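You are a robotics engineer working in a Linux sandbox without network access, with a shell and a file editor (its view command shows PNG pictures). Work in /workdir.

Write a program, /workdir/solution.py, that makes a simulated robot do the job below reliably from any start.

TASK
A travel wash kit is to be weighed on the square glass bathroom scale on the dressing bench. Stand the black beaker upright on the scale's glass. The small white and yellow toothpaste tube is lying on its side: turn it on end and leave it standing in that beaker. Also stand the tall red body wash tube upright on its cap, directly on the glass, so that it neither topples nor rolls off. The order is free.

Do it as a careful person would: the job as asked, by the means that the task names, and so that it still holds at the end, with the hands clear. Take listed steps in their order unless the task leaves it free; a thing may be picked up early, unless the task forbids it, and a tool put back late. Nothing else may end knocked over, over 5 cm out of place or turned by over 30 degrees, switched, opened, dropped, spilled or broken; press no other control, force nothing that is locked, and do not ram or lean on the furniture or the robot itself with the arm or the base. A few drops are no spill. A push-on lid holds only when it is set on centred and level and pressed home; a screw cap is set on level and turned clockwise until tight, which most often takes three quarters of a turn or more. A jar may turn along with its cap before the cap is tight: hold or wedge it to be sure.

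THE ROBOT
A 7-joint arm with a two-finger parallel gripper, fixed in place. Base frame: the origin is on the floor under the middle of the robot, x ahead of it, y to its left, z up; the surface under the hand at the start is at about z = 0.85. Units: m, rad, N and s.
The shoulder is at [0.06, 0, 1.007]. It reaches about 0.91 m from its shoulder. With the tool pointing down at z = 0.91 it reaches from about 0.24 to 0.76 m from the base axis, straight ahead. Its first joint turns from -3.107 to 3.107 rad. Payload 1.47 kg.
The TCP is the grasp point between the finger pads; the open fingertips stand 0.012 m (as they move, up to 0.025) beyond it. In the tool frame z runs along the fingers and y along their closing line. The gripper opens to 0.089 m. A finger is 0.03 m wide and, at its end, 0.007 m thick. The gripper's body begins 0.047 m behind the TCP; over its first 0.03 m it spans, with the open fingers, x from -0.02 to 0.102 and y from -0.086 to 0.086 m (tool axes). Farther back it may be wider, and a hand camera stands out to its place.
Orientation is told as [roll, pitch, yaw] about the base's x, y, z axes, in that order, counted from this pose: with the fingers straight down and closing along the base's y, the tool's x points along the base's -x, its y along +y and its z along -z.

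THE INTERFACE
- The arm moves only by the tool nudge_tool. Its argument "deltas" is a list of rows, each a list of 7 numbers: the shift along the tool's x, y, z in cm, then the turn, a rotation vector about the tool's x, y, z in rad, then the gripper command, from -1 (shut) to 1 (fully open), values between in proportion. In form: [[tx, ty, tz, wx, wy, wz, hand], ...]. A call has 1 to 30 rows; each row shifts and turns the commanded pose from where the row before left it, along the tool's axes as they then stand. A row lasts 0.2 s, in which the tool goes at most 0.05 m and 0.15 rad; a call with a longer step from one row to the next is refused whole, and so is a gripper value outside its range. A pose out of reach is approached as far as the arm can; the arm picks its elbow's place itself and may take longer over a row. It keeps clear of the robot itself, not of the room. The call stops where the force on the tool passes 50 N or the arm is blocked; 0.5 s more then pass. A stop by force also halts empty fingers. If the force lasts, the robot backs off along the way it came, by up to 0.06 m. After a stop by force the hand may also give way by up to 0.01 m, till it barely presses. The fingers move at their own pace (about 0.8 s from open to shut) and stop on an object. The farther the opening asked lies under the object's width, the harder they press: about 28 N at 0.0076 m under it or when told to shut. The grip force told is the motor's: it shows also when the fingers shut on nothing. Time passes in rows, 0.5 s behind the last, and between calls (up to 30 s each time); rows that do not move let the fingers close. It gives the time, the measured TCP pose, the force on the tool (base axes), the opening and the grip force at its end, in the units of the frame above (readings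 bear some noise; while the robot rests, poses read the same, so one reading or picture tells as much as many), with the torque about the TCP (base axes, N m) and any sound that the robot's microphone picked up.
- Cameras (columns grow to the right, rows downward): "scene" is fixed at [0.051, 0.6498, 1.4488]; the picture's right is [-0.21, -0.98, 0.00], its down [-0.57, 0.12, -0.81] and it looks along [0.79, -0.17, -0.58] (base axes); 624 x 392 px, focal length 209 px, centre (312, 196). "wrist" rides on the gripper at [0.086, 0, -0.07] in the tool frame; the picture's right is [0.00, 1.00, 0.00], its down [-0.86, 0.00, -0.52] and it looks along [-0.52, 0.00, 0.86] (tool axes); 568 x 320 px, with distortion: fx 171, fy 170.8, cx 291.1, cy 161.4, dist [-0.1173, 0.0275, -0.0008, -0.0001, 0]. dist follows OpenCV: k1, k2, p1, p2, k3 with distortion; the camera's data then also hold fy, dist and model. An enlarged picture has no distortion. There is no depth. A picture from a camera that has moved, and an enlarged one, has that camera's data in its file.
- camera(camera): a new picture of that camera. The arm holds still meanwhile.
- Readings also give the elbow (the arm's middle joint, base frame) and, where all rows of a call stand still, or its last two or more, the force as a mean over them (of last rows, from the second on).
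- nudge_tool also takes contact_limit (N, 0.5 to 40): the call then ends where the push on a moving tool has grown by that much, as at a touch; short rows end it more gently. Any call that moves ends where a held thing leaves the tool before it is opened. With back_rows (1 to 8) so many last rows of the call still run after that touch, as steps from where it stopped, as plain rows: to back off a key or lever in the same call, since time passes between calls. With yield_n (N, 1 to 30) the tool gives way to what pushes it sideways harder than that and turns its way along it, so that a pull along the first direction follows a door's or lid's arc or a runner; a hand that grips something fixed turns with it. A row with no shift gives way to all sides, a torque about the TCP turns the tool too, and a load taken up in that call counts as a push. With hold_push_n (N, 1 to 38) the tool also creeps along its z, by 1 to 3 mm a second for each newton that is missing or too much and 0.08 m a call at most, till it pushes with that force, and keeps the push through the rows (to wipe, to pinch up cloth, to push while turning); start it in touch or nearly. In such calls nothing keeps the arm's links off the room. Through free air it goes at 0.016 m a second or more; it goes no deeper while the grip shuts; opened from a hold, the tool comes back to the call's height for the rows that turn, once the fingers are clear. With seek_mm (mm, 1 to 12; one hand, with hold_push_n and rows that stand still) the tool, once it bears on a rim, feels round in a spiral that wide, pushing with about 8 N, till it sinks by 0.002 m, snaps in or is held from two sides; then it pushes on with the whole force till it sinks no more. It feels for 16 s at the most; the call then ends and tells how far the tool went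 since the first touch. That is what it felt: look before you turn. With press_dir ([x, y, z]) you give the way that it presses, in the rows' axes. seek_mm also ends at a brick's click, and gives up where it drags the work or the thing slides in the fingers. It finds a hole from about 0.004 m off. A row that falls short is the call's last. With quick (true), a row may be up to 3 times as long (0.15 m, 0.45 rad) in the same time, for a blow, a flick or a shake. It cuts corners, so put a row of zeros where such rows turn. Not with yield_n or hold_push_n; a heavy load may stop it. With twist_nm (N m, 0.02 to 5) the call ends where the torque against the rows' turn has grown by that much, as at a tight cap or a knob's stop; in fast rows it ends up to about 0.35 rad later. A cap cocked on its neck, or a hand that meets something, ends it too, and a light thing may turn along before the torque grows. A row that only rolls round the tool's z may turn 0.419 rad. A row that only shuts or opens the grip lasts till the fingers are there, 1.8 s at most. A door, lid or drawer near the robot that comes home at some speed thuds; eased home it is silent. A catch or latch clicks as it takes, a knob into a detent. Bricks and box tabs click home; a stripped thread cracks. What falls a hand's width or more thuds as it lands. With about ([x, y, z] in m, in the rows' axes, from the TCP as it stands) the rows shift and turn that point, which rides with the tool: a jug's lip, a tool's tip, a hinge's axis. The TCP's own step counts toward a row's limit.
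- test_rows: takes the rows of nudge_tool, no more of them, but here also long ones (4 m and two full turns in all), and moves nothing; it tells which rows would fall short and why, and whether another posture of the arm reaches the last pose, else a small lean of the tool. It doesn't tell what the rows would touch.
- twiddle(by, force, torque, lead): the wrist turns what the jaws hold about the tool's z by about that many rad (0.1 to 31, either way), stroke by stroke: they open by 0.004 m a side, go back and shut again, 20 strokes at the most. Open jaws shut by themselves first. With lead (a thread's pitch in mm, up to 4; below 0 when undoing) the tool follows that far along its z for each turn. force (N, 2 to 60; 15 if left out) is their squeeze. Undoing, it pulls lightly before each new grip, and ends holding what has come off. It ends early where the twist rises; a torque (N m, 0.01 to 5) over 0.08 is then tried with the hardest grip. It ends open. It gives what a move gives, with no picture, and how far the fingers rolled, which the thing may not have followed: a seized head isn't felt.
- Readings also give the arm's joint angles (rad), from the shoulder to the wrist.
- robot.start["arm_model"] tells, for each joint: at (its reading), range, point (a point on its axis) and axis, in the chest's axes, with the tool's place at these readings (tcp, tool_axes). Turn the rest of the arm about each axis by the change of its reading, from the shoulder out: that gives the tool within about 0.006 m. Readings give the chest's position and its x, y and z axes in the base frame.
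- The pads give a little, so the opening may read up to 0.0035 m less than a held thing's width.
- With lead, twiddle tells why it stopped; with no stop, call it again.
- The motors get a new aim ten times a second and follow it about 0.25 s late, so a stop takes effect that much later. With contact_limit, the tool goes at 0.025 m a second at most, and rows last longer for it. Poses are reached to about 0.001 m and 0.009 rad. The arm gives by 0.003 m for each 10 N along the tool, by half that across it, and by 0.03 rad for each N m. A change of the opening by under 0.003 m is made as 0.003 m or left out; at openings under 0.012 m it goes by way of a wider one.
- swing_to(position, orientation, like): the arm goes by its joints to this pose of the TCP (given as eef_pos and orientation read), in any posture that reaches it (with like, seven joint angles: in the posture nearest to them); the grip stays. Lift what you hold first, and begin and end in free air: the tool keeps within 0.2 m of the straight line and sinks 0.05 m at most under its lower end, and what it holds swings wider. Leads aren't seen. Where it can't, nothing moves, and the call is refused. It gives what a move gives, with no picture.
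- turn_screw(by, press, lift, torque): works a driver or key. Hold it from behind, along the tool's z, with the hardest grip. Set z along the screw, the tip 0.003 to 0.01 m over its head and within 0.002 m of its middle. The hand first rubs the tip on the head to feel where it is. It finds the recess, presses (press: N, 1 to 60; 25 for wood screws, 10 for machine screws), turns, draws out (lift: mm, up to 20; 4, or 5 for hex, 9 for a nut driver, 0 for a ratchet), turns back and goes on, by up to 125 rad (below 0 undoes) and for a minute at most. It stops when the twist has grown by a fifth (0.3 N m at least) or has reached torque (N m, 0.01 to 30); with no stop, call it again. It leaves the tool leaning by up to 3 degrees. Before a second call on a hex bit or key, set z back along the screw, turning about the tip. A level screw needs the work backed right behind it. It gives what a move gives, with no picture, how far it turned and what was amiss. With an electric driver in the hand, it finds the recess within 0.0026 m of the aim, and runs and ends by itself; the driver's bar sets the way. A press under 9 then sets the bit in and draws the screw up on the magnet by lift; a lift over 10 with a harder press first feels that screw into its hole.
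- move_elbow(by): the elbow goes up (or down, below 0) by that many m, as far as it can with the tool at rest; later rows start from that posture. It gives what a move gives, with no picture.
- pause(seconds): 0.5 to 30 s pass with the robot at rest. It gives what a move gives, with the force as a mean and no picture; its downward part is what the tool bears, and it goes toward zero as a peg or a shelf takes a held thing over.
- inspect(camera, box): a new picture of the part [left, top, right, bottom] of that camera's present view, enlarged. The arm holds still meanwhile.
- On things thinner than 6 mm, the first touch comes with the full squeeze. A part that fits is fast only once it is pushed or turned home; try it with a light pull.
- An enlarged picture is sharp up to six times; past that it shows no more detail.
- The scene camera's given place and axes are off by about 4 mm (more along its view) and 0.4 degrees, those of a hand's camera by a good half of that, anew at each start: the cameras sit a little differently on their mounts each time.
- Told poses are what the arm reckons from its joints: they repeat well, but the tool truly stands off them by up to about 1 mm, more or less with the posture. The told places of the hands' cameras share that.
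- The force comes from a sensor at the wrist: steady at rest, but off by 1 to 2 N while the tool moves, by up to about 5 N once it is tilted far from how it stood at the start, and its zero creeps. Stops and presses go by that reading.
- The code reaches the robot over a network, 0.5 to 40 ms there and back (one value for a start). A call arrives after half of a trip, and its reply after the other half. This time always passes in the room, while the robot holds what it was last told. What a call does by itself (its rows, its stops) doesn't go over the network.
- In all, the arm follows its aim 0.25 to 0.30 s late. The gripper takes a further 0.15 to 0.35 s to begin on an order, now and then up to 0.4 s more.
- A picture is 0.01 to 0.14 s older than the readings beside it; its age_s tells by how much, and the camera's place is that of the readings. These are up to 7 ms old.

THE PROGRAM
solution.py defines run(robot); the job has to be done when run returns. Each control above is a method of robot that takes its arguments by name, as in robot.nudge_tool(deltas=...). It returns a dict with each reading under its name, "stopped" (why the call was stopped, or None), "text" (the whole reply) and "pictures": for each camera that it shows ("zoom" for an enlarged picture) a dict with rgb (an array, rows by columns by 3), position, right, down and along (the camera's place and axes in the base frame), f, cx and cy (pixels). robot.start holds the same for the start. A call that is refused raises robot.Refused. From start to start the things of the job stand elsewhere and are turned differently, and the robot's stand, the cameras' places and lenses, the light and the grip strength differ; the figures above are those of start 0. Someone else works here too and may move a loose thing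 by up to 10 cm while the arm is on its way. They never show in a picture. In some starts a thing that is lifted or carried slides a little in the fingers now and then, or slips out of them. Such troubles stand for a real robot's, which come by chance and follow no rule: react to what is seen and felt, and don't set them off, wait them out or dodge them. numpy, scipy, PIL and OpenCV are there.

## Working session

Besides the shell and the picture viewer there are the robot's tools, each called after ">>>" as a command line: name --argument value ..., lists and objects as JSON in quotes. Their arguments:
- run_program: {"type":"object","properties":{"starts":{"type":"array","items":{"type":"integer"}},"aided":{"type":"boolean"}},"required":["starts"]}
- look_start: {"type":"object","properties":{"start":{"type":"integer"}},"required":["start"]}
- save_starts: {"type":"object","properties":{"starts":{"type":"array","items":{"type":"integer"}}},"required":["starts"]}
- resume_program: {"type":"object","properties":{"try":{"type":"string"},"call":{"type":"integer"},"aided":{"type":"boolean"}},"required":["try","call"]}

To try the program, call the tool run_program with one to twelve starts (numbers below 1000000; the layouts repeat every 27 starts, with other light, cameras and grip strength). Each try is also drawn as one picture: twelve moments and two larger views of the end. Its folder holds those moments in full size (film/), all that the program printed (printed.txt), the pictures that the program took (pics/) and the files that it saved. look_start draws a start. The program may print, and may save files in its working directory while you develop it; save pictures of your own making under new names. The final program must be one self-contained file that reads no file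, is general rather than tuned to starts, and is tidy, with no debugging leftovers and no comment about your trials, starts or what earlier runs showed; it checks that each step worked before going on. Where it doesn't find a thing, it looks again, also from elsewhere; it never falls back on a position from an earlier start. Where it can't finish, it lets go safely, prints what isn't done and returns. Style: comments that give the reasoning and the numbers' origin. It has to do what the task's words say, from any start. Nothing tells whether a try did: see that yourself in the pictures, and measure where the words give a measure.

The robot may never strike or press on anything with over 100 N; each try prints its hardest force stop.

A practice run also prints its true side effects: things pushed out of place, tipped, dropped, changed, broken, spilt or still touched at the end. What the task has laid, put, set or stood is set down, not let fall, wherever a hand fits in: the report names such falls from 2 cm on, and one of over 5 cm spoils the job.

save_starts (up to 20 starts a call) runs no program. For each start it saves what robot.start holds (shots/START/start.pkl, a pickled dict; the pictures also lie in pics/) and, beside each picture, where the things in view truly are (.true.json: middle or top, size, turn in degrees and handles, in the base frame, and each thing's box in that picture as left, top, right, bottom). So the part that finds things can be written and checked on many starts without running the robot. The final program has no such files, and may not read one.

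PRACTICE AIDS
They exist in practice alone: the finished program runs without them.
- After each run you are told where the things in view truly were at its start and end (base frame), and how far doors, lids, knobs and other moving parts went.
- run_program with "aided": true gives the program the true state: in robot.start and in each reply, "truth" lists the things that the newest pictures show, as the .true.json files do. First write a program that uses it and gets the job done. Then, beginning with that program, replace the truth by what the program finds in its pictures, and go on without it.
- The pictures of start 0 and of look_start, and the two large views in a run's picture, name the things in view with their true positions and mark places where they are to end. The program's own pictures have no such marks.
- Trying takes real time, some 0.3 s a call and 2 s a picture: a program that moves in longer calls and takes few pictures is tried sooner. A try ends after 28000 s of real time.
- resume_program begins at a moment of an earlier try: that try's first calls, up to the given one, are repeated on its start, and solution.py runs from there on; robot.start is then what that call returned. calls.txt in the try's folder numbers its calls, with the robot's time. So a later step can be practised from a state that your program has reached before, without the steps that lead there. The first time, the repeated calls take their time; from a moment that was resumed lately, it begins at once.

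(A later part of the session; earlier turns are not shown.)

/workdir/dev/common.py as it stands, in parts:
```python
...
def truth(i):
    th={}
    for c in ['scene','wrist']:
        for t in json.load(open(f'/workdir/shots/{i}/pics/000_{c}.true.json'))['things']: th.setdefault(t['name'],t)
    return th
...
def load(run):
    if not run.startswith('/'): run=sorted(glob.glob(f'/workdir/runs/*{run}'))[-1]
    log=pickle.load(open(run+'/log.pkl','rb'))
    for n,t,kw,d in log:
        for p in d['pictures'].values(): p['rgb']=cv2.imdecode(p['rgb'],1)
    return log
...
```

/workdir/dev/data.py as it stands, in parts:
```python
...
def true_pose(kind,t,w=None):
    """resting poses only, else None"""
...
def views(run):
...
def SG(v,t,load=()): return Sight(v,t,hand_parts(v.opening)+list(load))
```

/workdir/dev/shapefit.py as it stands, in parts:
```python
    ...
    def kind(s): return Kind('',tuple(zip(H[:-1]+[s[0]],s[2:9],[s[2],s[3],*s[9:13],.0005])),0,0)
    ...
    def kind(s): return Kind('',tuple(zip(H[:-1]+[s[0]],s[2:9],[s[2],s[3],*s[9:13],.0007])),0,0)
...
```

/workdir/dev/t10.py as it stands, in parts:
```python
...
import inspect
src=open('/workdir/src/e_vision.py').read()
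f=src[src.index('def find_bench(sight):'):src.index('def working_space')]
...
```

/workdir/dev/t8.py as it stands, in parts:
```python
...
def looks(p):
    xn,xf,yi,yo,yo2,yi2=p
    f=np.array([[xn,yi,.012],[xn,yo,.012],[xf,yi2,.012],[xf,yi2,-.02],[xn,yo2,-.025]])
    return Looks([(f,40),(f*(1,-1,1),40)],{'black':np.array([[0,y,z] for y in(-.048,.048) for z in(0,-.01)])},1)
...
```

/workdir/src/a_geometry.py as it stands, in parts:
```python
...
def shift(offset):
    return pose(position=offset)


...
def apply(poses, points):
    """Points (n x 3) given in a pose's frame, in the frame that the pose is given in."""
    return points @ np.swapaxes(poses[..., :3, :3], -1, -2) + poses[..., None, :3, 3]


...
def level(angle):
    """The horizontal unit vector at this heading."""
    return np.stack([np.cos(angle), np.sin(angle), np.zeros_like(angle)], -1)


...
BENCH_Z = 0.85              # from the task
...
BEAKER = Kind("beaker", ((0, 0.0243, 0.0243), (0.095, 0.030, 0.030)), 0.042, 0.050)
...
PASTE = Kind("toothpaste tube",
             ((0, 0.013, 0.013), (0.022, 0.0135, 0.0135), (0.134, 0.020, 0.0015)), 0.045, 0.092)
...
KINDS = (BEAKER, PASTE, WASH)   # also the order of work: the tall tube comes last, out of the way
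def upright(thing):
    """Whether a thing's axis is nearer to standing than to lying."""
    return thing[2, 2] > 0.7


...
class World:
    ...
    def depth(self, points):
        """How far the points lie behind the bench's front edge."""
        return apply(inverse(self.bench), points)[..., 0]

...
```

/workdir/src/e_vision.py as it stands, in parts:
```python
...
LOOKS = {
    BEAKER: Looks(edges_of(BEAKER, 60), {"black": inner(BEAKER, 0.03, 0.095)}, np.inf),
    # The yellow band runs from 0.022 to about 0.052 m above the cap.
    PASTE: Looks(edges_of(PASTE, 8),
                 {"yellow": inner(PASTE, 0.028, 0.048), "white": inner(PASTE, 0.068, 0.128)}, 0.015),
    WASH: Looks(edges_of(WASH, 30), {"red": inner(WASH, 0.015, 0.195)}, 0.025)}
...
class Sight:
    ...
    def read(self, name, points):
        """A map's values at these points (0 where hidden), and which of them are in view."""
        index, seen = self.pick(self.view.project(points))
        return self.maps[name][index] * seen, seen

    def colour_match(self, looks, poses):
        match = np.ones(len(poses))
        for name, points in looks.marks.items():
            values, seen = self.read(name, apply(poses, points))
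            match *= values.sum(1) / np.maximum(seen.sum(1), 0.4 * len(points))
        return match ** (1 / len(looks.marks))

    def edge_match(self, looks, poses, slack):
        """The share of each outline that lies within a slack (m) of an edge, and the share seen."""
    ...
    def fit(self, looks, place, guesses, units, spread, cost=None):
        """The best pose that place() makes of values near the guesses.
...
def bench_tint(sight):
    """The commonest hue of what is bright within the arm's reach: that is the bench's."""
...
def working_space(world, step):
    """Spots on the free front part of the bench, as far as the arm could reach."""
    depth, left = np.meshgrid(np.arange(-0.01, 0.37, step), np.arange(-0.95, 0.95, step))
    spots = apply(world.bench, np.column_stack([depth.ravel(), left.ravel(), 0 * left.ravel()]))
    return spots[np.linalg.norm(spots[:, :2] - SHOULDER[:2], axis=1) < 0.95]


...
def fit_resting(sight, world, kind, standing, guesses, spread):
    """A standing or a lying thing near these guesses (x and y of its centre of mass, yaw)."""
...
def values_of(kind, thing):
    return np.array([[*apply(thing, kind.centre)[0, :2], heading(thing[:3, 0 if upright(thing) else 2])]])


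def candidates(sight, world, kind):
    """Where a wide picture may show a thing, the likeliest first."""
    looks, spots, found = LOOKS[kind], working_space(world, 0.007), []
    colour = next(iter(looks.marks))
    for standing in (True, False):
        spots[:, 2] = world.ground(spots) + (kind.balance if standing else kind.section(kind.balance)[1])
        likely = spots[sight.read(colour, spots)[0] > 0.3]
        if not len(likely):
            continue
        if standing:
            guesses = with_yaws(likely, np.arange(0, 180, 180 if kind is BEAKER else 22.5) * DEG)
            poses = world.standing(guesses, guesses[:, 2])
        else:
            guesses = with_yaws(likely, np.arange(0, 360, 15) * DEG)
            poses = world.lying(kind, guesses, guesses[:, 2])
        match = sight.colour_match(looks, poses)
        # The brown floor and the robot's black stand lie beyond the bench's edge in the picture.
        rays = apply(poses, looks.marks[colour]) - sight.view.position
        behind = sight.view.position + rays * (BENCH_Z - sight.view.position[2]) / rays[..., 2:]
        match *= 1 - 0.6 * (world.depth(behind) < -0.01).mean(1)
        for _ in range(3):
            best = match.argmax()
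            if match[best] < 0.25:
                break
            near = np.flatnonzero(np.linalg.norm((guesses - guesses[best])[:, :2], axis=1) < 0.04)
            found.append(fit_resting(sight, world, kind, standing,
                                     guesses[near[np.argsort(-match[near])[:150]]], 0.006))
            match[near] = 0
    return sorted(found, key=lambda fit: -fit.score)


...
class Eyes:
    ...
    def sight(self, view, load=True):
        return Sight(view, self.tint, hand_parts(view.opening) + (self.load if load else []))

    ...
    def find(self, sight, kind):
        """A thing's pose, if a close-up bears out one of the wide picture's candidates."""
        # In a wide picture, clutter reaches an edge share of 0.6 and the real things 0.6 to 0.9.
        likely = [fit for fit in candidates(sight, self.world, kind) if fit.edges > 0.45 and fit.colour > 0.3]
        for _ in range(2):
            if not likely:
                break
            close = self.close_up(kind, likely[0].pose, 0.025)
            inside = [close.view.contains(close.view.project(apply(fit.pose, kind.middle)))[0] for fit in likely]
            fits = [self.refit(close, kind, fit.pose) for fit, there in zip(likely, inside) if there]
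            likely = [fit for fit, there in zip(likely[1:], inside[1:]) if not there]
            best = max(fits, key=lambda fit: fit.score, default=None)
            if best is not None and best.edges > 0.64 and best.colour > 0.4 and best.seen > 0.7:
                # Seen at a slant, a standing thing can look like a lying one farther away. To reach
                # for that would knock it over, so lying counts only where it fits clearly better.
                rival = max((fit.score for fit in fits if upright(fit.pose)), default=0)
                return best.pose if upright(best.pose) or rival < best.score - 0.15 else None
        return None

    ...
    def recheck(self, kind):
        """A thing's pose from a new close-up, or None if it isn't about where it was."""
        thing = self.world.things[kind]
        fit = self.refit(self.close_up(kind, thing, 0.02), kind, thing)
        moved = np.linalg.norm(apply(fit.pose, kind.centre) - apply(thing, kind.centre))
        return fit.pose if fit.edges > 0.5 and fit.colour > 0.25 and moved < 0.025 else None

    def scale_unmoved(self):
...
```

```bash
cd /workdir/dev && cat logger.py common.py ev1.py t2.py; python t11.py tooth | tail -50; python t11.py body | tail -30
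```

```text
# ---- development only ----
import pickle as _pk, time as _time, traceback as _tb
_run=run
class _Log:
    def __init__(s,r):
        s.r=r;s.start=r.start;s.Refused=r.Refused;s.log=[];s.tag='start';s.n=0;s.notes=[]
        s.note('start',{},r.start)
    def note(s,name,kw,rep):
        d={k:v for k,v in rep.items() if k not in('pictures','truth')}
        d['pictures']={c:{k:(cv2.imencode('.png',v)[1] if k=='rgb' else v) for k,v in p.items()} for c,p in rep.get('pictures',{}).items() if name!='nudge_tool'}
        d['truth']={t['name']:t for t in rep.get('truth',[]) or []}
        s.log.append((name,s.tag,kw,d))
        for line in rep.get('text','').split('\n'):
            if any(w in line for w in('leant','sound','heard','short','stopped')) and 'as much as was asked' not in line: print('  [%d] %s'%(s.n,line[:90]))
    def __getattr__(s,name):
        def call(**kw):
            try: rep=getattr(s.r,name)(**kw)
            except s.Refused: print('  refused',name,np.round(kw.get('like',[]),2));raise
            s.n+=1;s.note(name,kw,rep);return rep
        return call
def _wrap(cls,name,L):
    f=getattr(cls,name)
    def g(self,*a,**k):
        old=L.tag;kind=[x for x in a if isinstance(x,Kind)]
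        if cls is Eyes: L.tag=name+(' '+kind[0].name if kind else '')
        try: r=f(self,*a,**k)
        finally: tag=L.tag;L.tag=old
        if name=='fit': L.notes.append((L.n,'fit',tag,(r.pose,r.edges,r.colour,r.seen)))
        elif name in('find','in_beaker','recheck','in_hand','scale_unmoved'): L.notes.append((L.n,name,tag,r))
        elif name=='search': L.notes.append((L.n,name,tag,(self.world.bench,self.world.scale,sorted(getattr(x,'name',x) for x in r))))
        return r
    setattr(cls,name,g)
def run(robot):
    np.set_printoptions(precision=3,suppress=True,linewidth=160)
    L=_Log(robot);t0=_time.time()
    for n in('search','find','in_beaker','recheck','in_hand','scale_unmoved'): _wrap(Eyes,n,L)
    _wrap(Sight,'fit',L)
    try: globals().get('_special',_run)(L)
    except Exception: print(_tb.format_exc()[-600:])
    _pk.dump(L.log,open('log.pkl','wb'));_pk.dump(L.notes,open('notes.pkl','wb'))
    print('real %.0fs'%(_time.time()-t0))
import pickle, json, numpy as np, cv2
from scipy.spatial.transform import Rotation as Rot
def start(i): return pickle.load(open(f'/workdir/shots/{i}/start.pkl','rb'))
def truth(i):
    th={}
    for c in ['scene','wrist']:
        for t in json.load(open(f'/workdir/shots/{i}/pics/000_{c}.true.json'))['things']: th.setdefault(t['name'],t)
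    return th
import glob
def load(run):
    if not run.startswith('/'): run=sorted(glob.glob(f'/workdir/runs/*{run}'))[-1]
    log=pickle.load(open(run+'/log.pkl','rb'))
    for n,t,kw,d in log:
        for p in d['pictures'].values(): p['rgb']=cv2.imdecode(p['rgb'],1)
    return log
def sheet(ims,cols,path,w=568,h=320,labels=None):
    out=[]
    for i,im in enumerate(ims):
        c=np.zeros((h,w,3),np.uint8);s=min(w/im.shape[1],h/im.shape[0])
        im=cv2.resize(im,(int(im.shape[1]*s),int(im.shape[0]*s)),interpolation=cv2.INTER_AREA)
        if im.ndim==2: im=np.dstack([im]*3)
        c[:im.shape[0],:im.shape[1]]=im[:,:,::-1]
        if labels: cv2.putText(c,labels[i],(3,14),0,.45,(0,0,0),3);cv2.putText(c,labels[i],(3,14),0,.45,(0,255,255),1)
        out.append(c)
    while len(out)%cols: out.append(np.zeros((h,w,3),np.uint8))
    cv2.imwrite(path,np.vstack([np.hstack(out[r:r+cols]) for r in range(0,len(out),cols)]))
from data import *
import time
def draw(im,v,looks,p,col):
    for pts,c in looks.outlines:
        for z in outline(v.project(apply(p,pts)),40): cv2.circle(im,(int(z.real*16),int(z.imag*16)),10,col,-1,16,4)
def err(k,p,t):
    d=(apply(p,k.middle)-apply(t,k.middle))[0]*1000
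    if upright(p)!=upright(t): a=999
    elif upright(t): a=0 if k is BEAKER else (heading(p[:3,0])-heading(t[:3,0])+np.pi/2)%np.pi/DEG-90
    else: a=(heading(p[:3,2])-heading(t[:3,2])+np.pi)%(2*np.pi)/DEG-180
    return np.linalg.norm(d[:2]),a
if __name__=='__main__':
  ims=[]
  for r in sys.argv[1:]:
    i=int(r);n=0
    for v in views('start'+r):
        if v.tag!='survey':continue
        n+=1
        if n>5:break
        t0=time.time();w0=world_of(i,v.truth) if 'bathroom scale' in v.truth else None
        s=SG(v,bench_tint(SG(v,(0,0))));b=find_bench(s);w=World(b)
        if b is None: print(i,v.i,'no bench');continue
        f=find_scale(s,w);w.scale=f.pose
        out='%d %3d bench %4.0f %3.0f | scale e%.2f c%.2f s%.2f %3.0fmm %4.0f'%(i,v.i,1000*(b[:2,3]@b[:2,0]-EDGE[i%27]),(heading(b[:3,0])-heading(w0.bench[:3,0]))/DEG,f.edges,f.colour,f.seen,1000*apart(f.pose,w0.scale)[0],apart(f.pose,w0.scale)[1]/DEG)
        im=v.rgb.copy();draw(im,v,GLASS,f.pose,(0,255,255));w.scale=w0.scale
        for k in KINDS:
            c=candidates(s,w,k);out+=' | '+k.name[:4]
            for j,f in enumerate(c[:2]):
                out+=' [%.2f %.2f %3.0f %3.0f]'%(f.edges,f.colour,*(err(k,f.pose,w0.things[k]) if k in w0.things else (-1,-1)))
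                if j==0: draw(im,v,LOOKS[k],f.pose,(0,255,0))
        print(out,'%.1fs'%(time.time()-t0));ims.append(im)
  sheet(ims[:15],3,'/workdir/v/a.png')
from common import *
import sys
log=load(sys.argv[1])
ims=[];lab=[]
for i,(n,t,kw,d) in enumerate(log):
    if n in('camera','inspect'):
        for c,p in d['pictures'].items():
            ims.append(p['rgb']);lab.append(f'{i} {t} {p["rgb"].shape[:2]}')
print(len(ims))
a=int(sys.argv[2]);b=int(sys.argv[3])
sheet(ims[a:b],4,'/workdir/v/a.png',480,270,lab[a:b])
54 38 op0.0371 true [37. 29.] tilt 1 | un [38. 35.] -5 e0.73 | mv [38. 36.] -4 e0.76 | res [38. 35.] -6 ('cap', array([97., 50.]), array([103.,  53.]))
54 41 op0.0371 true [36. 31.] tilt 97 | un [34. 36.] 89 e0.73 | mv [30. 41.] 86 e0.80 | res [38. 35.] 90 ('cap', array([96., 54.]), array([103.,  53.]))
55 40 op0.0372 true [28. 45.] tilt 1 | un [28. 49.] -6 e0.76 | mv [30. 48.] -3 e0.81 | res [27. 50.] -6 ('cap', array([78., 85.]), array([82., 88.]))
55 43 op0.0372 true [28. 45.] tilt 95 | un [26. 50.] 90 e0.69 | mv [23. 52.] 87 e0.76 | res [27. 50.] 90 ('cap', array([77., 85.]), array([82., 88.]))
56 166 op0.0372 true [29. 44.] tilt 1 | un [27. 50.] -6 e0.74 | mv [27. 50.] -5 e0.77 | res [27. 50.] -6 ('cap', array([79., 85.]), array([82., 88.]))
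56 169 op0.0372 true [28. 45.] tilt 95 | un [27. 49.] 90 e0.55 | mv [24. 53.] 84 e0.69 | res [24. 53.] 84 ('cap', array([78., 86.]), array([75., 96.]))
58 38 op0.0296 true [24. 29.] tilt 1 | un [23. 33.] -6 e0.78 | mv [22. 31.] -4 e0.82 | res [23. 33.] -6 ('cap', array([-33.,   1.]), array([-35.,  -1.]))
58 40 op0.0296 true [24. 30.] tilt 1 | un [23. 33.] -6 e0.80 | mv [21. 31.] -2 e0.81 | res [23. 33.] -6 ('cap', array([-34.,   1.]), array([-35.,  -1.]))
58 63 op0.0372 true [28. 46.] tilt 1 | un [27. 50.] -6 e0.78 | mv [28. 49.] -5 e0.80 | res [27. 50.] -6 ('cap', array([78., 86.]), array([82., 88.]))
58 66 op0.0372 true [28. 46.] tilt 95 | un [27. 50.] 90 e0.70 | mv [25. 52.] 86 e0.73 | res [27. 50.] 90 ('cap', array([78., 87.]), array([82., 88.]))
60 50 op0.0303 true [24. 11.] tilt 1 | un [22. 15.] -5 e0.75 | mv [22. 12.] -7 e0.78 | res [22. 16.] -6 ('cap', array([-40.,  14.]), array([-45.,  16.]))
60 52 op0.0303 true [24. 10.] tilt 1 | un [22. 14.] -5 e0.81 | mv [22. 13.] -5 e0.83 | res [22. 16.] -6 ('cap', array([-40.,  14.]), array([-45.,  16.]))
60 79 op0.0371 true [30. 46.] tilt 1 | un [27. 50.] -6 e0.79 | mv [28. 49.] -6 e0.80 | res [27. 50.] -6 ('cap', array([81., 86.]), array([82., 88.]))
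60 82 op0.0371 true [30. 47.] tilt 95 | un [27. 50.] 90 e0.69 | mv [25. 53.] 84 e0.74 | res [27. 50.] 90 ('cap', array([80., 87.]), array([82., 88.]))
61 39 op0.0371 true [30. 45.] tilt 1 | un [27. 50.] -6 e0.73 | mv [30. 49.] -1 e0.75 | res [27. 50.] -6 ('cap', array([80., 86.]), array([82., 88.]))
61 42 op0.0371 true [30. 45.] tilt 95 | un [27. 50.] 90 e0.63 | mv [25. 54.] 83 e0.74 | res [27. 50.] 90 ('cap', array([80., 85.]), array([82., 88.]))
62 54 op0.0376 true [38. 32.] tilt 1 | un [38. 36.] -6 e0.73 | mv [39. 37.] -3 e0.74 | res [38. 35.] -6 ('cap', array([99., 53.]), array([103.,  53.]))
62 57 op0.0372 true [38. 33.] tilt 95 | un [38. 35.] 90 e0.58 | mv [33. 41.] 88 e0.72 | res [33. 41.] 88 ('cap', array([99., 53.]), array([97., 60.]))
62 82 op0.0304 true [-24.  12.] tilt 1 | un [-22.  16.] -6 e0.82 | mv [-22.  11.] -3 e0.87 | res [-22.  16.] -6 ('cap', array([41., 15.]), array([45., 16.]))
62 84 op0.0304 true [-24.  12.] tilt 1 | un [-22.  16.] -5 e0.81 | mv [-22.  15.] -6 e0.82 | res [-22.  16.] -5 ('cap', array([40., 16.]), array([45., 16.]))
62 106 op0.0372 true [35. 29.] tilt 1 | un [37. 36.] -6 e0.66 | mv [38. 36.] -3 e0.73 | res [38. 35.] -6 ('cap', array([96., 50.]), array([103.,  53.]))
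62 109 op0.0372 true [34. 32.] tilt 97 | un [37. 34.] 90 e0.49 | mv [30. 42.] 83 e0.79 | res [30. 42.] 83 ('cap', array([94., 56.]), array([92., 67.]))
54 64 op0.0160 true [-7. 78.] tilt 0 | un [-0. 71.] 90 e0.56 | mv [-4. 81.] 90 e0.71 | res [-4. 81.] 90 ('cap', array([ -7., 176.]), array([ -5., 183.]))
54 66 op0.0125 true [-8. 88.] tilt 0 | un [-4. 81.] 90 e0.61 | mv [-3. 89.] 89 e0.65 | res [-4. 81.] 90 ('cap', array([ -8., 187.]), array([ -5., 183.]))
55 64 op0.0192 true [-6. 70.] tilt 0 | un [-1. 71.] 90 e0.70 | mv [ 0. 72.] 88 e0.75 | res [ 0. 72.] 90 ('cap', array([ -6., 168.]), array([  0., 173.]))
55 66 op0.0192 true [-6. 70.] tilt 0 | un [-0. 72.] 90 e0.52 | mv [-4. 72.] 90 e0.66 | res [-4. 72.] 90 ('cap', array([ -6., 169.]), array([ -3., 174.]))
56 213 op0.0184 true [-4. 71.] tilt 1 | un [-1. 72.] 90 e0.64 | mv [-4. 72.] 89 e0.66 | res [ 0. 71.] 90 ('cap', array([ -5., 170.]), array([  0., 173.]))
56 215 op0.0184 true [-5. 72.] tilt 1 | un [ 0. 72.] 90 e0.53 | mv [-3. 76.] 89 e0.65 | res [-3. 76.] 89 ('cap', array([ -5., 170.]), array([ -5., 178.]))
58 87 op0.0188 true [-2. 71.] tilt 0 | un [ 0. 72.] 90 e0.60 | mv [-4. 76.] 88 e0.68 | res [ 0. 72.] 90 ('cap', array([ -2., 170.]), array([ -0., 173.]))
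58 89 op0.0184 true [-2. 71.] tilt 0 | un [-0. 72.] 90 e0.62 | mv [-7. 74.] 87 e0.69 | res [-0. 72.] 90 ('cap', array([ -2., 170.]), array([ -0., 173.]))
59 134 op0.0184 true [-5. 73.] tilt 0 | un [ 0. 72.] 90 e0.58 | mv [ 3. 68.] 89 e0.67 | res [ 0. 72.] 90 ('cap', array([ -5., 171.]), array([  0., 173.]))
59 136 op0.0164 true [-5. 77.] tilt 0 | un [ 0. 72.] 90 e0.52 | mv [-3. 80.] 89 e0.63 | res [-3. 80.] 89 ('cap', array([ -5., 176.]), array([ -2., 181.]))
60 107 op0.0187 true [-1. 71.] tilt 0 | un [-0. 72.] 90 e0.65 | mv [-1. 77.] 89 e0.67 | res [-0. 72.] 90 ('cap', array([ -1., 169.]), array([  0., 173.]))
60 109 op0.0187 true [-1. 70.] tilt 0 | un [-0. 71.] 90 e0.64 | mv [-7. 78.] 89 e0.65 | res [ 0. 72.] 90 ('cap', array([ -0., 168.]), array([  0., 173.]))
61 64 op0.0189 true [-1. 71.] tilt 0 | un [-0. 71.] 90 e0.62 | mv [ 0. 73.] 90 e0.66 | res [-0. 71.] 90 ('cap', array([ -1., 169.]), array([  0., 173.]))
61 66 op0.0189 true [-2. 71.] tilt 0 | un [ 0. 71.] 90 e0.64 | mv [-7. 76.] 90 e0.68 | res [ 0. 71.] 90 ('cap', array([ -2., 169.]), array([  0., 173.]))
62 135 op0.0184 true [-32.  69.] tilt 0 | un [-31.  70.] 90 e0.56 | mv [-31.  77.] 90 e0.69 | res [-31.  77.] 90 ('cap', array([-72., 159.]), array([-73., 170.]))
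62 137 op0.0184 true [-32.  68.] tilt 0 | un [-31.  77.] 90 e0.63 | mv [-32.  79.] 90 e0.64 | res [-31.  77.] 90 ('cap', array([-72., 159.]), array([-73., 170.]))
63 131 op0.0184 true [-3. 71.] tilt 0 | un [-1. 72.] 90 e0.69 | mv [-3. 73.] 90 e0.73 | res [-0. 72.] 90 ('cap', array([ -4., 170.]), array([  0., 173.]))
63 134 op0.0163 true [-4. 76.] tilt 1 | un [-0. 71.] 90 e0.53 | mv [ 3. 82.] 85 e0.71 | res [ 3. 82.] 85 ('cap', array([ -5., 175.]), array([ -5., 184.]))
64 130 op0.0184 true [-5. 72.] tilt 1 | un [-1. 72.] 89 e0.60 | mv [-4. 75.] 90 e0.68 | res [-0. 72.] 90 ('cap', array([ -5., 170.]), array([  0., 173.]))
64 133 op0.0184 true [-6. 72.] tilt 1 | un [-0. 72.] 90 e0.61 | mv [-4. 74.] 86 e0.67 | res [-0. 72.] 90 ('cap', array([ -5., 170.]), array([  0., 173.]))
65 171 op0.0184 true [-2. 71.] tilt 0 | un [-0. 72.] 90 e0.58 | mv [ 1. 91.] 86 e0.64 | res [-0. 72.] 90 ('cap', array([ -2., 170.]), array([  0., 173.]))
65 173 op0.0184 true [-2. 71.] tilt 1 | un [ 0. 72.] 90 e0.54 | mv [-0. 66.] 89 e0.64 | res [-0. 66.] 89 ('cap', array([ -2., 170.]), array([ -1., 168.]))
66 70 op0.0192 true [-2. 70.] tilt 0 | un [-0. 72.] 90 e0.65 | mv [-3. 72.] 88 e0.68 | res [-0. 72.] 90 ('cap', array([ -2., 169.]), array([  0., 173.]))
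66 72 op0.0192 true [-1. 70.] tilt 0 | un [ 0. 71.] 90 e0.68 | mv [-4. 74.] 89 e0.70 | res [ 0. 71.] 90 ('cap', array([ -2., 168.]), array([  0., 173.]))
67 68 op0.0189 true [-8. 70.] tilt 1 | un [-0. 71.] 90 e0.44 | mv [-9. 88.] 86 e0.66 | res [-9. 88.] 86 ('cap', array([ -8., 169.]), array([-17., 189.]))
67 70 op0.0170 true [-8. 74.] tilt 4 | un [-9. 88.] 90 e0.55 | mv [-6. 89.] 89 e0.60 | res [-9. 88.] 90 ('cap', array([ -9., 173.]), array([-17., 189.]))Traceback (most recent call last):
  File "/workdir/dev/t11.py", line 10, in <module>
    fs=[x[3] for x in notes if x[0]==i and x[1]=='fit'];res=[x[3] for x in notes if x[0]==i and x[1]=='in_hand'][0]
                                                            ~~~~~~~~~~~~~~~~~~~~~~~~~~~~~~~~~~~~~~~~~~~~~~~~~~~~^^^
IndexError: list index out of range
Traceback (most recent call last):
  File "/workdir/dev/t11.py", line 10, in <module>
    fs=[x[3] for x in notes if x[0]==i and x[1]=='fit'];res=[x[3] for x in notes if x[0]==i and x[1]=='in_hand'][0]
                                                            ~~~~~~~~~~~~~~~~~~~~~~~~~~~~~~~~~~~~~~~~~~~~~~~~~~~~^^^
IndexError: list index out of range
```

```bash
cd /workdir/dev && cat > t15.py <<'EOF'
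# all close-up fits of find: true vs false
from data import *
R=[]
for run in sorted(glob.glob('/workdir/runs/'+sys.argv[1]+'*')):
    if run[-2:] in sys.argv[2:]: continue
    notes=pickle.load(open(run+'/notes.pkl','rb'));log=pickle.load(open(run+'/log.pkl','rb'))
    T={};TT=[]
    for l in log: T=dict(T);T.update(l[3]['truth']);TT.append(T)
    for n,name,tag,r in notes:
        if name=='fit' and tag.startswith('find') and n<len(log) and log[n][0]=='inspect' and log[n][1]==tag:
            k=[k for k in KINDS if k.name in tag][0]
            if k.name not in TT[n]: continue
            t=TT[n][k.name]
            e=np.linalg.norm(apply(r[0],k.middle)[0]-t['centre'])
            R.append((k.name[:4],run[-2:],n,upright(r[0]),*r[1:],e))
for k in('beak','toot','body'):
    print(k,'true worst')
    for r in sorted([r for r in R if r[0]==k and r[7]<.015],key=lambda r:r[4]+.6*r[5])[:8]: print('   ',r[1:4],'e%.2f c%.2f s%.2f %.3f'%r[4:])
    print(k,'false best')
    for r in sorted([r for r in R if r[0]==k and r[7]>=.015],key=lambda r:-r[4]-.6*r[5])[:12]: print('   ',r[1:4],'e%.2f c%.2f s%.2f %.3f'%r[4:])
EOF
python t15.py 00[78] 57; grep -h "left the tool" -r ../runs/*/printed.txt | head -3; python - <<'EOF'
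import pickle,glob
s=set()
for run in sorted(glob.glob('/workdir/runs/00[78]*')):
    for l in pickle.load(open(run+'/log.pkl','rb')):
        if l[3].get('stopped'): s.add(l[3]['stopped'][:150])
print(*sorted(s)[:30],sep='\n')
EOF
```

```text
beak true worst
    ('67', 118, np.True_) e0.58 c0.29 s0.34 0.005
    ('62', 158, np.True_) e0.56 c0.39 s1.00 0.002
    ('62', 218, np.True_) e0.63 c0.68 s1.00 0.002
    ('65', 41, np.False_) e0.60 c0.75 s1.00 0.003
    ('65', 41, np.False_) e0.61 c0.74 s1.00 0.002
    ('73', 60, np.True_) e0.76 c0.49 s1.00 0.003
    ('65', 51, np.False_) e0.52 c0.90 s1.00 0.002
    ('73', 90, np.True_) e0.77 c0.49 s1.00 0.003
beak false best
    ('59', 274, np.False_) e0.68 c0.90 s1.00 0.029
    ('73', 60, np.False_) e0.62 c0.95 s0.44 0.757
    ('59', 182, np.False_) e0.64 c0.90 s1.00 0.031
    ('59', 56, np.False_) e0.65 c0.88 s1.00 0.032
    ('64', 279, np.False_) e0.65 c0.87 s1.00 0.028
    ('64', 279, np.False_) e0.65 c0.87 s1.00 0.028
    ('64', 177, np.False_) e0.64 c0.88 s1.00 0.029
    ('64', 177, np.False_) e0.64 c0.88 s1.00 0.029
    ('64', 49, np.False_) e0.64 c0.88 s1.00 0.028
    ('64', 49, np.False_) e0.64 c0.88 s1.00 0.028
    ('73', 90, np.False_) e0.60 c0.91 s0.52 0.745
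    ('65', 76, np.False_) e0.61 c0.87 s1.00 0.032
toot true worst
    ('65', 35, np.False_) e0.59 c0.50 s1.00 0.011
    ('56', 51, np.False_) e0.61 c0.54 s1.00 0.007
    ('59', 196, np.False_) e0.53 c0.75 s1.00 0.009
    ('59', 50, np.False_) e0.48 c0.89 s1.00 0.013
    ('59', 233, np.False_) e0.71 c0.61 s1.00 0.005
    ('62', 185, np.False_) e0.57 c0.86 s1.00 0.011
    ('59', 41, np.False_) e0.72 c0.62 s1.00 0.005
    ('59', 251, np.False_) e0.73 c0.62 s1.00 0.005
toot false best
    ('73', 8, np.True_) e0.60 c0.88 s1.00 0.064
    ('65', 100, np.True_) e0.54 c0.84 s1.00 0.064
    ('59', 116, np.False_) e0.50 c0.83 s1.00 0.017
    ('64', 206, np.True_) e0.75 c0.34 s0.44 0.075
    ('64', 70, np.True_) e0.75 c0.34 s0.44 0.076
    ('64', 274, np.True_) e0.74 c0.34 s0.44 0.075
    ('64', 198, np.True_) e0.74 c0.34 s0.44 0.076
    ('64', 104, np.True_) e0.73 c0.34 s0.44 0.076
    ('64', 164, np.True_) e0.73 c0.34 s0.44 0.076
    ('64', 172, np.True_) e0.73 c0.34 s0.44 0.075
    ('64', 112, np.True_) e0.73 c0.34 s0.44 0.075
    ('64', 190, np.True_) e0.72 c0.34 s0.44 0.076
body true worst
    ('62', 186, np.True_) e0.47 c0.81 s1.00 0.013
    ('63', 7, np.True_) e0.56 c0.78 s1.00 0.009
    ('63', 10, np.True_) e0.51 c0.87 s1.00 0.001
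    ('63', 119, np.True_) e0.54 c0.82 s1.00 0.005
    ('63', 36, np.True_) e0.52 c0.87 s1.00 0.001
    ('63', 7, np.True_) e0.53 c0.87 s1.00 0.001
    ('63', 96, np.True_) e0.74 c0.62 s1.00 0.001
    ('62', 186, np.True_) e0.63 c0.84 s1.00 0.004
body false best
    ('60', 66, np.False_) e0.68 c1.00 s0.48 0.129
    ('60', 66, np.False_) e0.68 c1.00 s0.47 0.129
    ('60', 37, np.False_) e0.68 c1.00 s0.49 0.129
    ('62', 5, np.True_) e0.74 c0.89 s0.42 0.094
    ('64', 214, np.False_) e0.67 c1.00 s0.38 0.210
    ('64', 214, np.False_) e0.67 c1.00 s0.38 0.210
    ('73', 9, np.False_) e0.67 c0.98 s0.56 0.154
    ('73', 9, np.False_) e0.67 c0.98 s0.56 0.154
    ('60', 95, np.False_) e0.64 c0.99 s0.59 0.129
    ('60', 95, np.False_) e0.65 c0.98 s0.58 0.128
    ('64', 214, np.False_) e0.68 c0.90 s1.00 0.153
    ('60', 10, np.False_) e0.63 c0.98 s0.61 0.129
go t 51.4 q [ 0.237  0.112  0.     1.925 -0.778  0.792  1.375] p [0.6533, 0.0549, 1.0275] fk-p [0.0001 0.0001 0.    ] F [-0.3, 0.2, 0.1] [0.0, -0.03, 0.03] op 0.0 23.2 stopped in row 4: the held thing left the tool; the commanded pose is now the measured one
   [54 nudge_tool t=58.0] stopped in row 15: the held thing left the tool; the commanded pose is now the measured one
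   [98 nudge_tool t=117.8] stopped in row 1: the held thing left the tool; the commanded pose is now the measured one
stopped in row 10: the force on the tool changed by as much as was asked; the commanded pose now lies on the row's line, as far along as the tool got
stopped in row 11: the force on the tool changed by as much as was asked; the commanded pose now lies on the row's line, as far along as the tool got
stopped in row 12: the force on the tool changed by as much as was asked; the commanded pose now lies on the row's line, as far along as the tool got
stopped in row 13: the force on the tool changed by as much as was asked; the commanded pose now lies on the row's line, as far along as the tool got
stopped in row 13: the held thing left the tool; the commanded pose is now the measured one
stopped in row 14: the force on the tool changed by as much as was asked; the commanded pose now lies on the row's line, as far along as the tool got
stopped in row 14: the held thing left the tool; the commanded pose is now the measured one
stopped in row 15: the force on the tool changed by as much as was asked; the commanded pose now lies on the row's line, as far along as the tool got
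stopped in row 15: the held thing left the tool; the commanded pose is now the measured one
stopped in row 17: the held thing left the tool; the commanded pose is now the measured one
stopped in row 3: the force on the tool changed by as much as was asked; the commanded pose now lies on the row's line, as far along as the tool got
stopped in row 4: the held thing left the tool; the commanded pose is now the measured one
stopped in row 5: the force on the tool changed by as much as was asked; the commanded pose now lies on the row's line, as far along as the tool got
stopped in row 6: the force on the tool changed by as much as was asked; the commanded pose now lies on the row's line, as far along as the tool got
stopped in row 8: the force on the tool changed by as much as was asked; the commanded pose now lies on the row's line, as far along as the tool got
stopped in row 9: the force on the tool changed by as much as was asked; the commanded pose now lies on the row's line, as far along as the tool got
stopped in row 9: the held thing left the tool; the commanded pose is now the measured one
```

```bash
cd /workdir && python - <<'EOF'
import re
def sub(path,old,new):
    s=open(path).read();assert s.count(old)==1,(path,old,s.count(old));open(path,'w').write(s.replace(old,new))
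V='src/e_vision.py'
sub(V,'''    def colour_match(self, looks, poses):
        match = np.ones(len(poses))
        for name, points in looks.marks.items():
            values, seen = self.read(name, apply(poses, points))
            match *= values.sum(1) / np.maximum(seen.sum(1), 0.4 * len(points))
        return match ** (1 / len(looks.marks))
''','''    def colour_match(self, looks, poses):
        """A geometric mean over the colours, with a floor: one may be hidden or in deep shade."""
        match, floor = np.ones(len(poses)), 0.15
        for name, points in looks.marks.items():
            values, seen = self.read(name, apply(poses, points))
            match *= floor + values.sum(1) / np.maximum(seen.sum(1), 0.4 * len(points))
        return match ** (1 / len(looks.marks)) - floor
''')
sub(V,'''    looks, spots, found = LOOKS[kind], working_space(world, 0.007), []
    colour = next(iter(looks.marks))
''','''    looks, spots, found = LOOKS[kind], working_space(world, 0.007), []
    colour = next(iter(looks.marks))

    def trust(poses):
        # The brown floor and the robot's black stand lie beyond the bench's edge in the picture.
        rays = apply(poses, looks.marks[colour]) - sight.view.position
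        behind = sight.view.position + rays * (BENCH_Z - sight.view.position[2]) / rays[..., 2:]
        return 1 - 0.6 * (world.depth(behind) < -0.01).mean(-1)

''')
sub(V,'''        match = sight.colour_match(looks, poses)
        # The brown floor and the robot's black stand lie beyond the bench's edge in the picture.
        rays = apply(poses, looks.marks[colour]) - sight.view.position
        behind = sight.view.position + rays * (BENCH_Z - sight.view.position[2]) / rays[..., 2:]
        match *= 1 - 0.6 * (world.depth(behind) < -0.01).mean(1)
''','''        match = sight.colour_match(looks, poses) * trust(poses)
''')
sub(V,'''    return sorted(found, key=lambda fit: -fit.score)
''','''    if kind in world.things:
        known = world.things[kind]
        found.append(fit_resting(sight, world, kind, upright(known), values_of(kind, known), 0.006))
    return sorted(found, key=lambda fit: -fit.score * trust(fit.pose))
''')
sub(V,'''        for _ in range(2):
            if not likely:''','''        for _ in range(3):
            if not likely:''')
sub(V,'''best.edges > 0.64 and best.colour > 0.4 and best.seen > 0.7:''','''best.edges > 0.5 and best.score > 1 and best.seen > 0.63:''')
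sub(V,'''        moved = np.linalg.norm(apply(fit.pose, kind.centre) - apply(thing, kind.centre))
        return fit.pose if fit.edges > 0.5 and fit.colour > 0.25 and moved < 0.025 else None
''','''        return fit.pose if fit.edges > 0.5 and fit.colour > 0.15 else None
''')
EOF
cd dev && cat > t16.py <<'EOF'
# no-fit test at a known pose for the beaker at hover
from data import *
from multiprocessing import Pool
def one(run):
    notes=pickle.load(open(run+'/notes.pkl','rb'));out=[];rng=np.random.default_rng(1)
    vs=list(views(run));tint=bench_tint(SG(vs[0],(0,0)))
    for v in vs:
        if v.tag!='recheck beaker' or v.opening>.045: continue
        t=v.seen_truth.get('beaker') or v.truth.get('beaker');p=true_pose(BEAKER,t)
        h=[n[3] for n in notes if n[1]=='in_hand' and n[0]<=v.i+3 and 'tooth' in n[2]][-1]
        known=[n[3] for n in notes if n[1]=='find' and n[0]<=v.i and 'beaker' in n[2] and n[3] is not None][-1]
        s=SG(v,tint,[apply(h,PASTE.points())])
        def st(q):
            (e,),(se,)=s.edge_match(LOOKS[BEAKER],q[None],.004);return e*max(se,.4)/max(se,1e-3),s.colour_match(LOOKS[BEAKER],q[None])[0],se
        nul=[st(shift(d*level(a))@p) for d in (.02,.04,.06,.09) for a in np.arange(8)*np.pi/4]
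        print(run[-2:],v.i,'known err %.1f'%(1000*np.linalg.norm((known-p)[:2,3])),'e%.2f c%.2f s%.2f'%st(known),'| null e',np.sort([n[0] for n in nul if n[2]>.1])[-4:].round(2))
if __name__=='__main__':
    with Pool(2) as P: P.map(one,[r for r in sorted(glob.glob('/workdir/runs/00[78]*')) if r[-2:] not in('57','59','64')])
EOF
python t16.py; python t13.py
```

```text
54 42 known err 3.0 e0.81 c0.42 s0.27 | null e [0.58 0.69 0.7  0.71]
55 44 known err 1.1 e1.00 c0.93 s0.61 | null e [0.43 0.45 0.47 0.56]
60 83 known err 2.4 e0.98 c0.94 s0.61 | null e [0.43 0.47 0.52 0.64]
61 43 known err 1.9 e0.99 c0.96 s0.62 | null e [0.46 0.46 0.49 0.59]
65 149 known err 2.1 e0.97 c0.91 s0.63 | null e [0.37 0.47 0.51 0.52]
66 49 known err 1.1 e0.97 c0.95 s0.60 | null e [0.43 0.48 0.64 0.65]
84 42 known err 1.9 e0.92 c0.35 s0.27 | null e [0.51 0.62 0.62 0.69]
56 170 known err 2.8 e0.98 c0.96 s0.69 | null e [0.33 0.34 0.35 0.53]
58 67 known err 1.1 e0.99 c0.93 s0.62 | null e [0.45 0.49 0.49 0.55]
62 58 known err 2.2 e0.96 c0.21 s0.24 | null e [0.59 0.65 0.68 0.75]
62 110 known err 2.0 e0.95 c0.21 s0.25 | null e [0.63 0.64 0.68 0.79]
62 201 known err 2.4 e0.94 c0.28 s0.27 | null e [0.68 0.69 0.72 0.82]
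63 53 known err 2.4 e0.84 c0.21 s0.19 | null e [0.61 0.66 0.68 0.75]
63 80 known err 0.3 e0.86 c0.21 s0.18 | null e [0.54 0.61 0.61 0.7 ]
63 166 known err 1.2 e0.97 c0.95 s0.60 | null e [0.42 0.43 0.62 0.72]
67 47 known err 4.1 e0.94 c0.28 s0.25 | null e [0.54 0.58 0.62 0.63]
73 109 known err 2.3 e0.97 c0.95 s0.60 | null e [0.5  0.51 0.57 0.7 ]
beak true, worst:
    ('73', 17) e0.65 c0.74 s0.67 err0.003
    ('67', 17) e0.73 c0.71 s0.66 err0.001
    ('58', 11) e0.69 c0.82 s0.69 err0.001
    ('56', 35) e0.80 c0.69 s0.76 err0.002
    ('61', 13) e0.74 c0.82 s0.81 err0.001
    ('60', 19) e0.76 c0.80 s0.74 err0.000
    ('55', 13) e0.65 c0.99 s0.68 err0.001
    ('84', 12) e0.74 c0.85 s0.66 err0.001
    ('59', 13) e0.69 c0.97 s0.70 err0.001
beak null, best:
    ('59', 13) 0.04 e0.42 c0.96 s0.45 err0.040 moved0.015
    ('65', 22) 0.04 e0.40 c0.97 s0.45 err0.019 moved0.043
    ('84', 12) 0.04 e0.38 c0.90 s0.37 err0.039 moved0.021
    ('73', 17) 0.04 e0.38 c0.88 s0.40 err0.042 moved0.006
    ('65', 22) 0.06 e0.36 c0.91 s0.37 err0.028 moved0.037
    ('55', 13) 0.04 e0.32 c0.98 s0.40 err0.041 moved0.001
    ('54', 11) 0.04 e0.32 c0.93 s0.42 err0.036 moved0.028
    ('64', 13) 0.04 e0.28 c1.00 s0.50 err0.027 moved0.016
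    ('62', 13) 0.04 e0.30 c0.96 s0.40 err0.043 moved0.010
beakH true, worst:
    ('63', 53) e0.46 c0.28 s0.20 err0.001
    ('63', 80) e0.30 c0.62 s0.45 err0.037
    ('62', 110) e0.55 c0.21 s0.24 err0.001
    ('62', 58) e0.57 c0.28 s0.26 err0.001
    ('62', 201) e0.59 c0.28 s0.27 err0.001
    ('67', 47) e0.62 c0.28 s0.28 err0.001
    ('84', 42) e0.62 c0.34 s0.29 err0.002
    ('54', 42) e0.62 c0.42 s0.29 err0.001
    ('73', 109) e0.91 c0.95 s0.59 err0.002
beakH null, best:
    ('84', 42) 0.06 e0.37 c0.90 s0.47 err0.058 moved0.021
    ('84', 42) 0.09 e0.36 c0.90 s0.47 err0.058 moved0.032
    ('61', 43) 0.04 e0.31 c0.99 s0.67 err0.029 moved0.031
    ('61', 43) 0.06 e0.36 c0.88 s0.64 err0.042 moved0.019
    ('54', 42) 0.06 e0.34 c0.90 s0.48 err0.056 moved0.020
    ('55', 44) 0.04 e0.31 c0.93 s0.68 err0.031 moved0.028
    ('66', 49) 0.06 e0.30 c0.93 s0.58 err0.051 moved0.009
    ('55', 44) 0.06 e0.31 c0.91 s0.58 err0.045 moved0.016
    ('60', 83) 0.06 e0.37 c0.80 s0.48 err0.026 moved0.037
toot true, worst:
    ('59', 37) e0.73 c0.17 s1.00 err0.001
    ('59', 46) e0.73 c0.22 s1.00 err0.001
    ('60', 47) e0.73 c0.36 s1.00 err0.002
    ('64', 59) e0.90 c0.11 s1.00 err0.001
    ('65', 112) e0.87 c0.23 s1.00 err0.000
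    ('59', 43) e0.74 c0.59 s1.00 err0.001
    ('59', 34) e0.73 c0.65 s1.00 err0.002
    ('65', 83) e0.72 c0.68 s1.00 err0.002
    ('65', 86) e0.77 c0.64 s1.00 err0.001
toot null, best:
    ('61', 36) 0.04 e0.62 c0.95 s1.00 err0.018 moved0.022
    ('58', 57) 0.06 e0.58 c0.98 s1.00 err0.017 moved0.045
    ('63', 70) 0.04 e0.60 c0.92 s1.00 err0.016 moved0.040
    ('67', 40) 0.04 e0.62 c0.89 s0.96 err0.014 moved0.027
    ('54', 35) 0.04 e0.59 c0.93 s1.00 err0.016 moved0.026
    ('56', 160) 0.06 e0.54 c0.96 s1.00 err0.016 moved0.044
    ('65', 86) 0.04 e0.57 c0.83 s0.93 err0.017 moved0.029
    ('84', 35) 0.04 e0.59 c0.75 s0.94 err0.018 moved0.023
    ('59', 43) 0.04 e0.45 c0.86 s1.00 err0.019 moved0.023
body true, worst:
    ('54', 58) e0.61 c0.51 s1.00 err0.008
    ('67', 62) e0.55 c0.62 s1.00 err0.006
    ('63', 125) e0.63 c0.50 s1.00 err0.003
    ('55', 58) e0.64 c0.50 s1.00 err0.005
    ('64', 124) e0.64 c0.52 s1.00 err0.005
    ('59', 128) e0.64 c0.54 s1.00 err0.005
    ('54', 61) e0.64 c0.58 s0.71 err0.005
    ('64', 127) e0.64 c0.57 s0.75 err0.002
    ('65', 165) e0.62 c0.61 s1.00 err0.002
body null, best:
    ('56', 207) 0.04 e0.58 c0.82 s1.00 err0.011 moved0.037
    ('56', 210) 0.04 e0.55 c0.74 s0.61 err0.021 moved0.028
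    ('73', 74) 0.04 e0.56 c0.73 s0.76 err0.012 moved0.030
    ('60', 101) 0.04 e0.56 c0.70 s1.00 err0.014 moved0.027
    ('56', 210) 0.06 e0.48 c0.82 s0.55 err0.030 moved0.035
    ('61', 61) 0.04 e0.52 c0.72 s0.65 err0.022 moved0.018
    ('73', 71) 0.06 e0.63 c0.54 s1.00 err0.011 moved0.050
    ('58', 84) 0.04 e0.62 c0.53 s0.87 err0.028 moved0.019
    ('67', 103) 0.04 e0.56 c0.62 s0.58 err0.019 moved0.029
```

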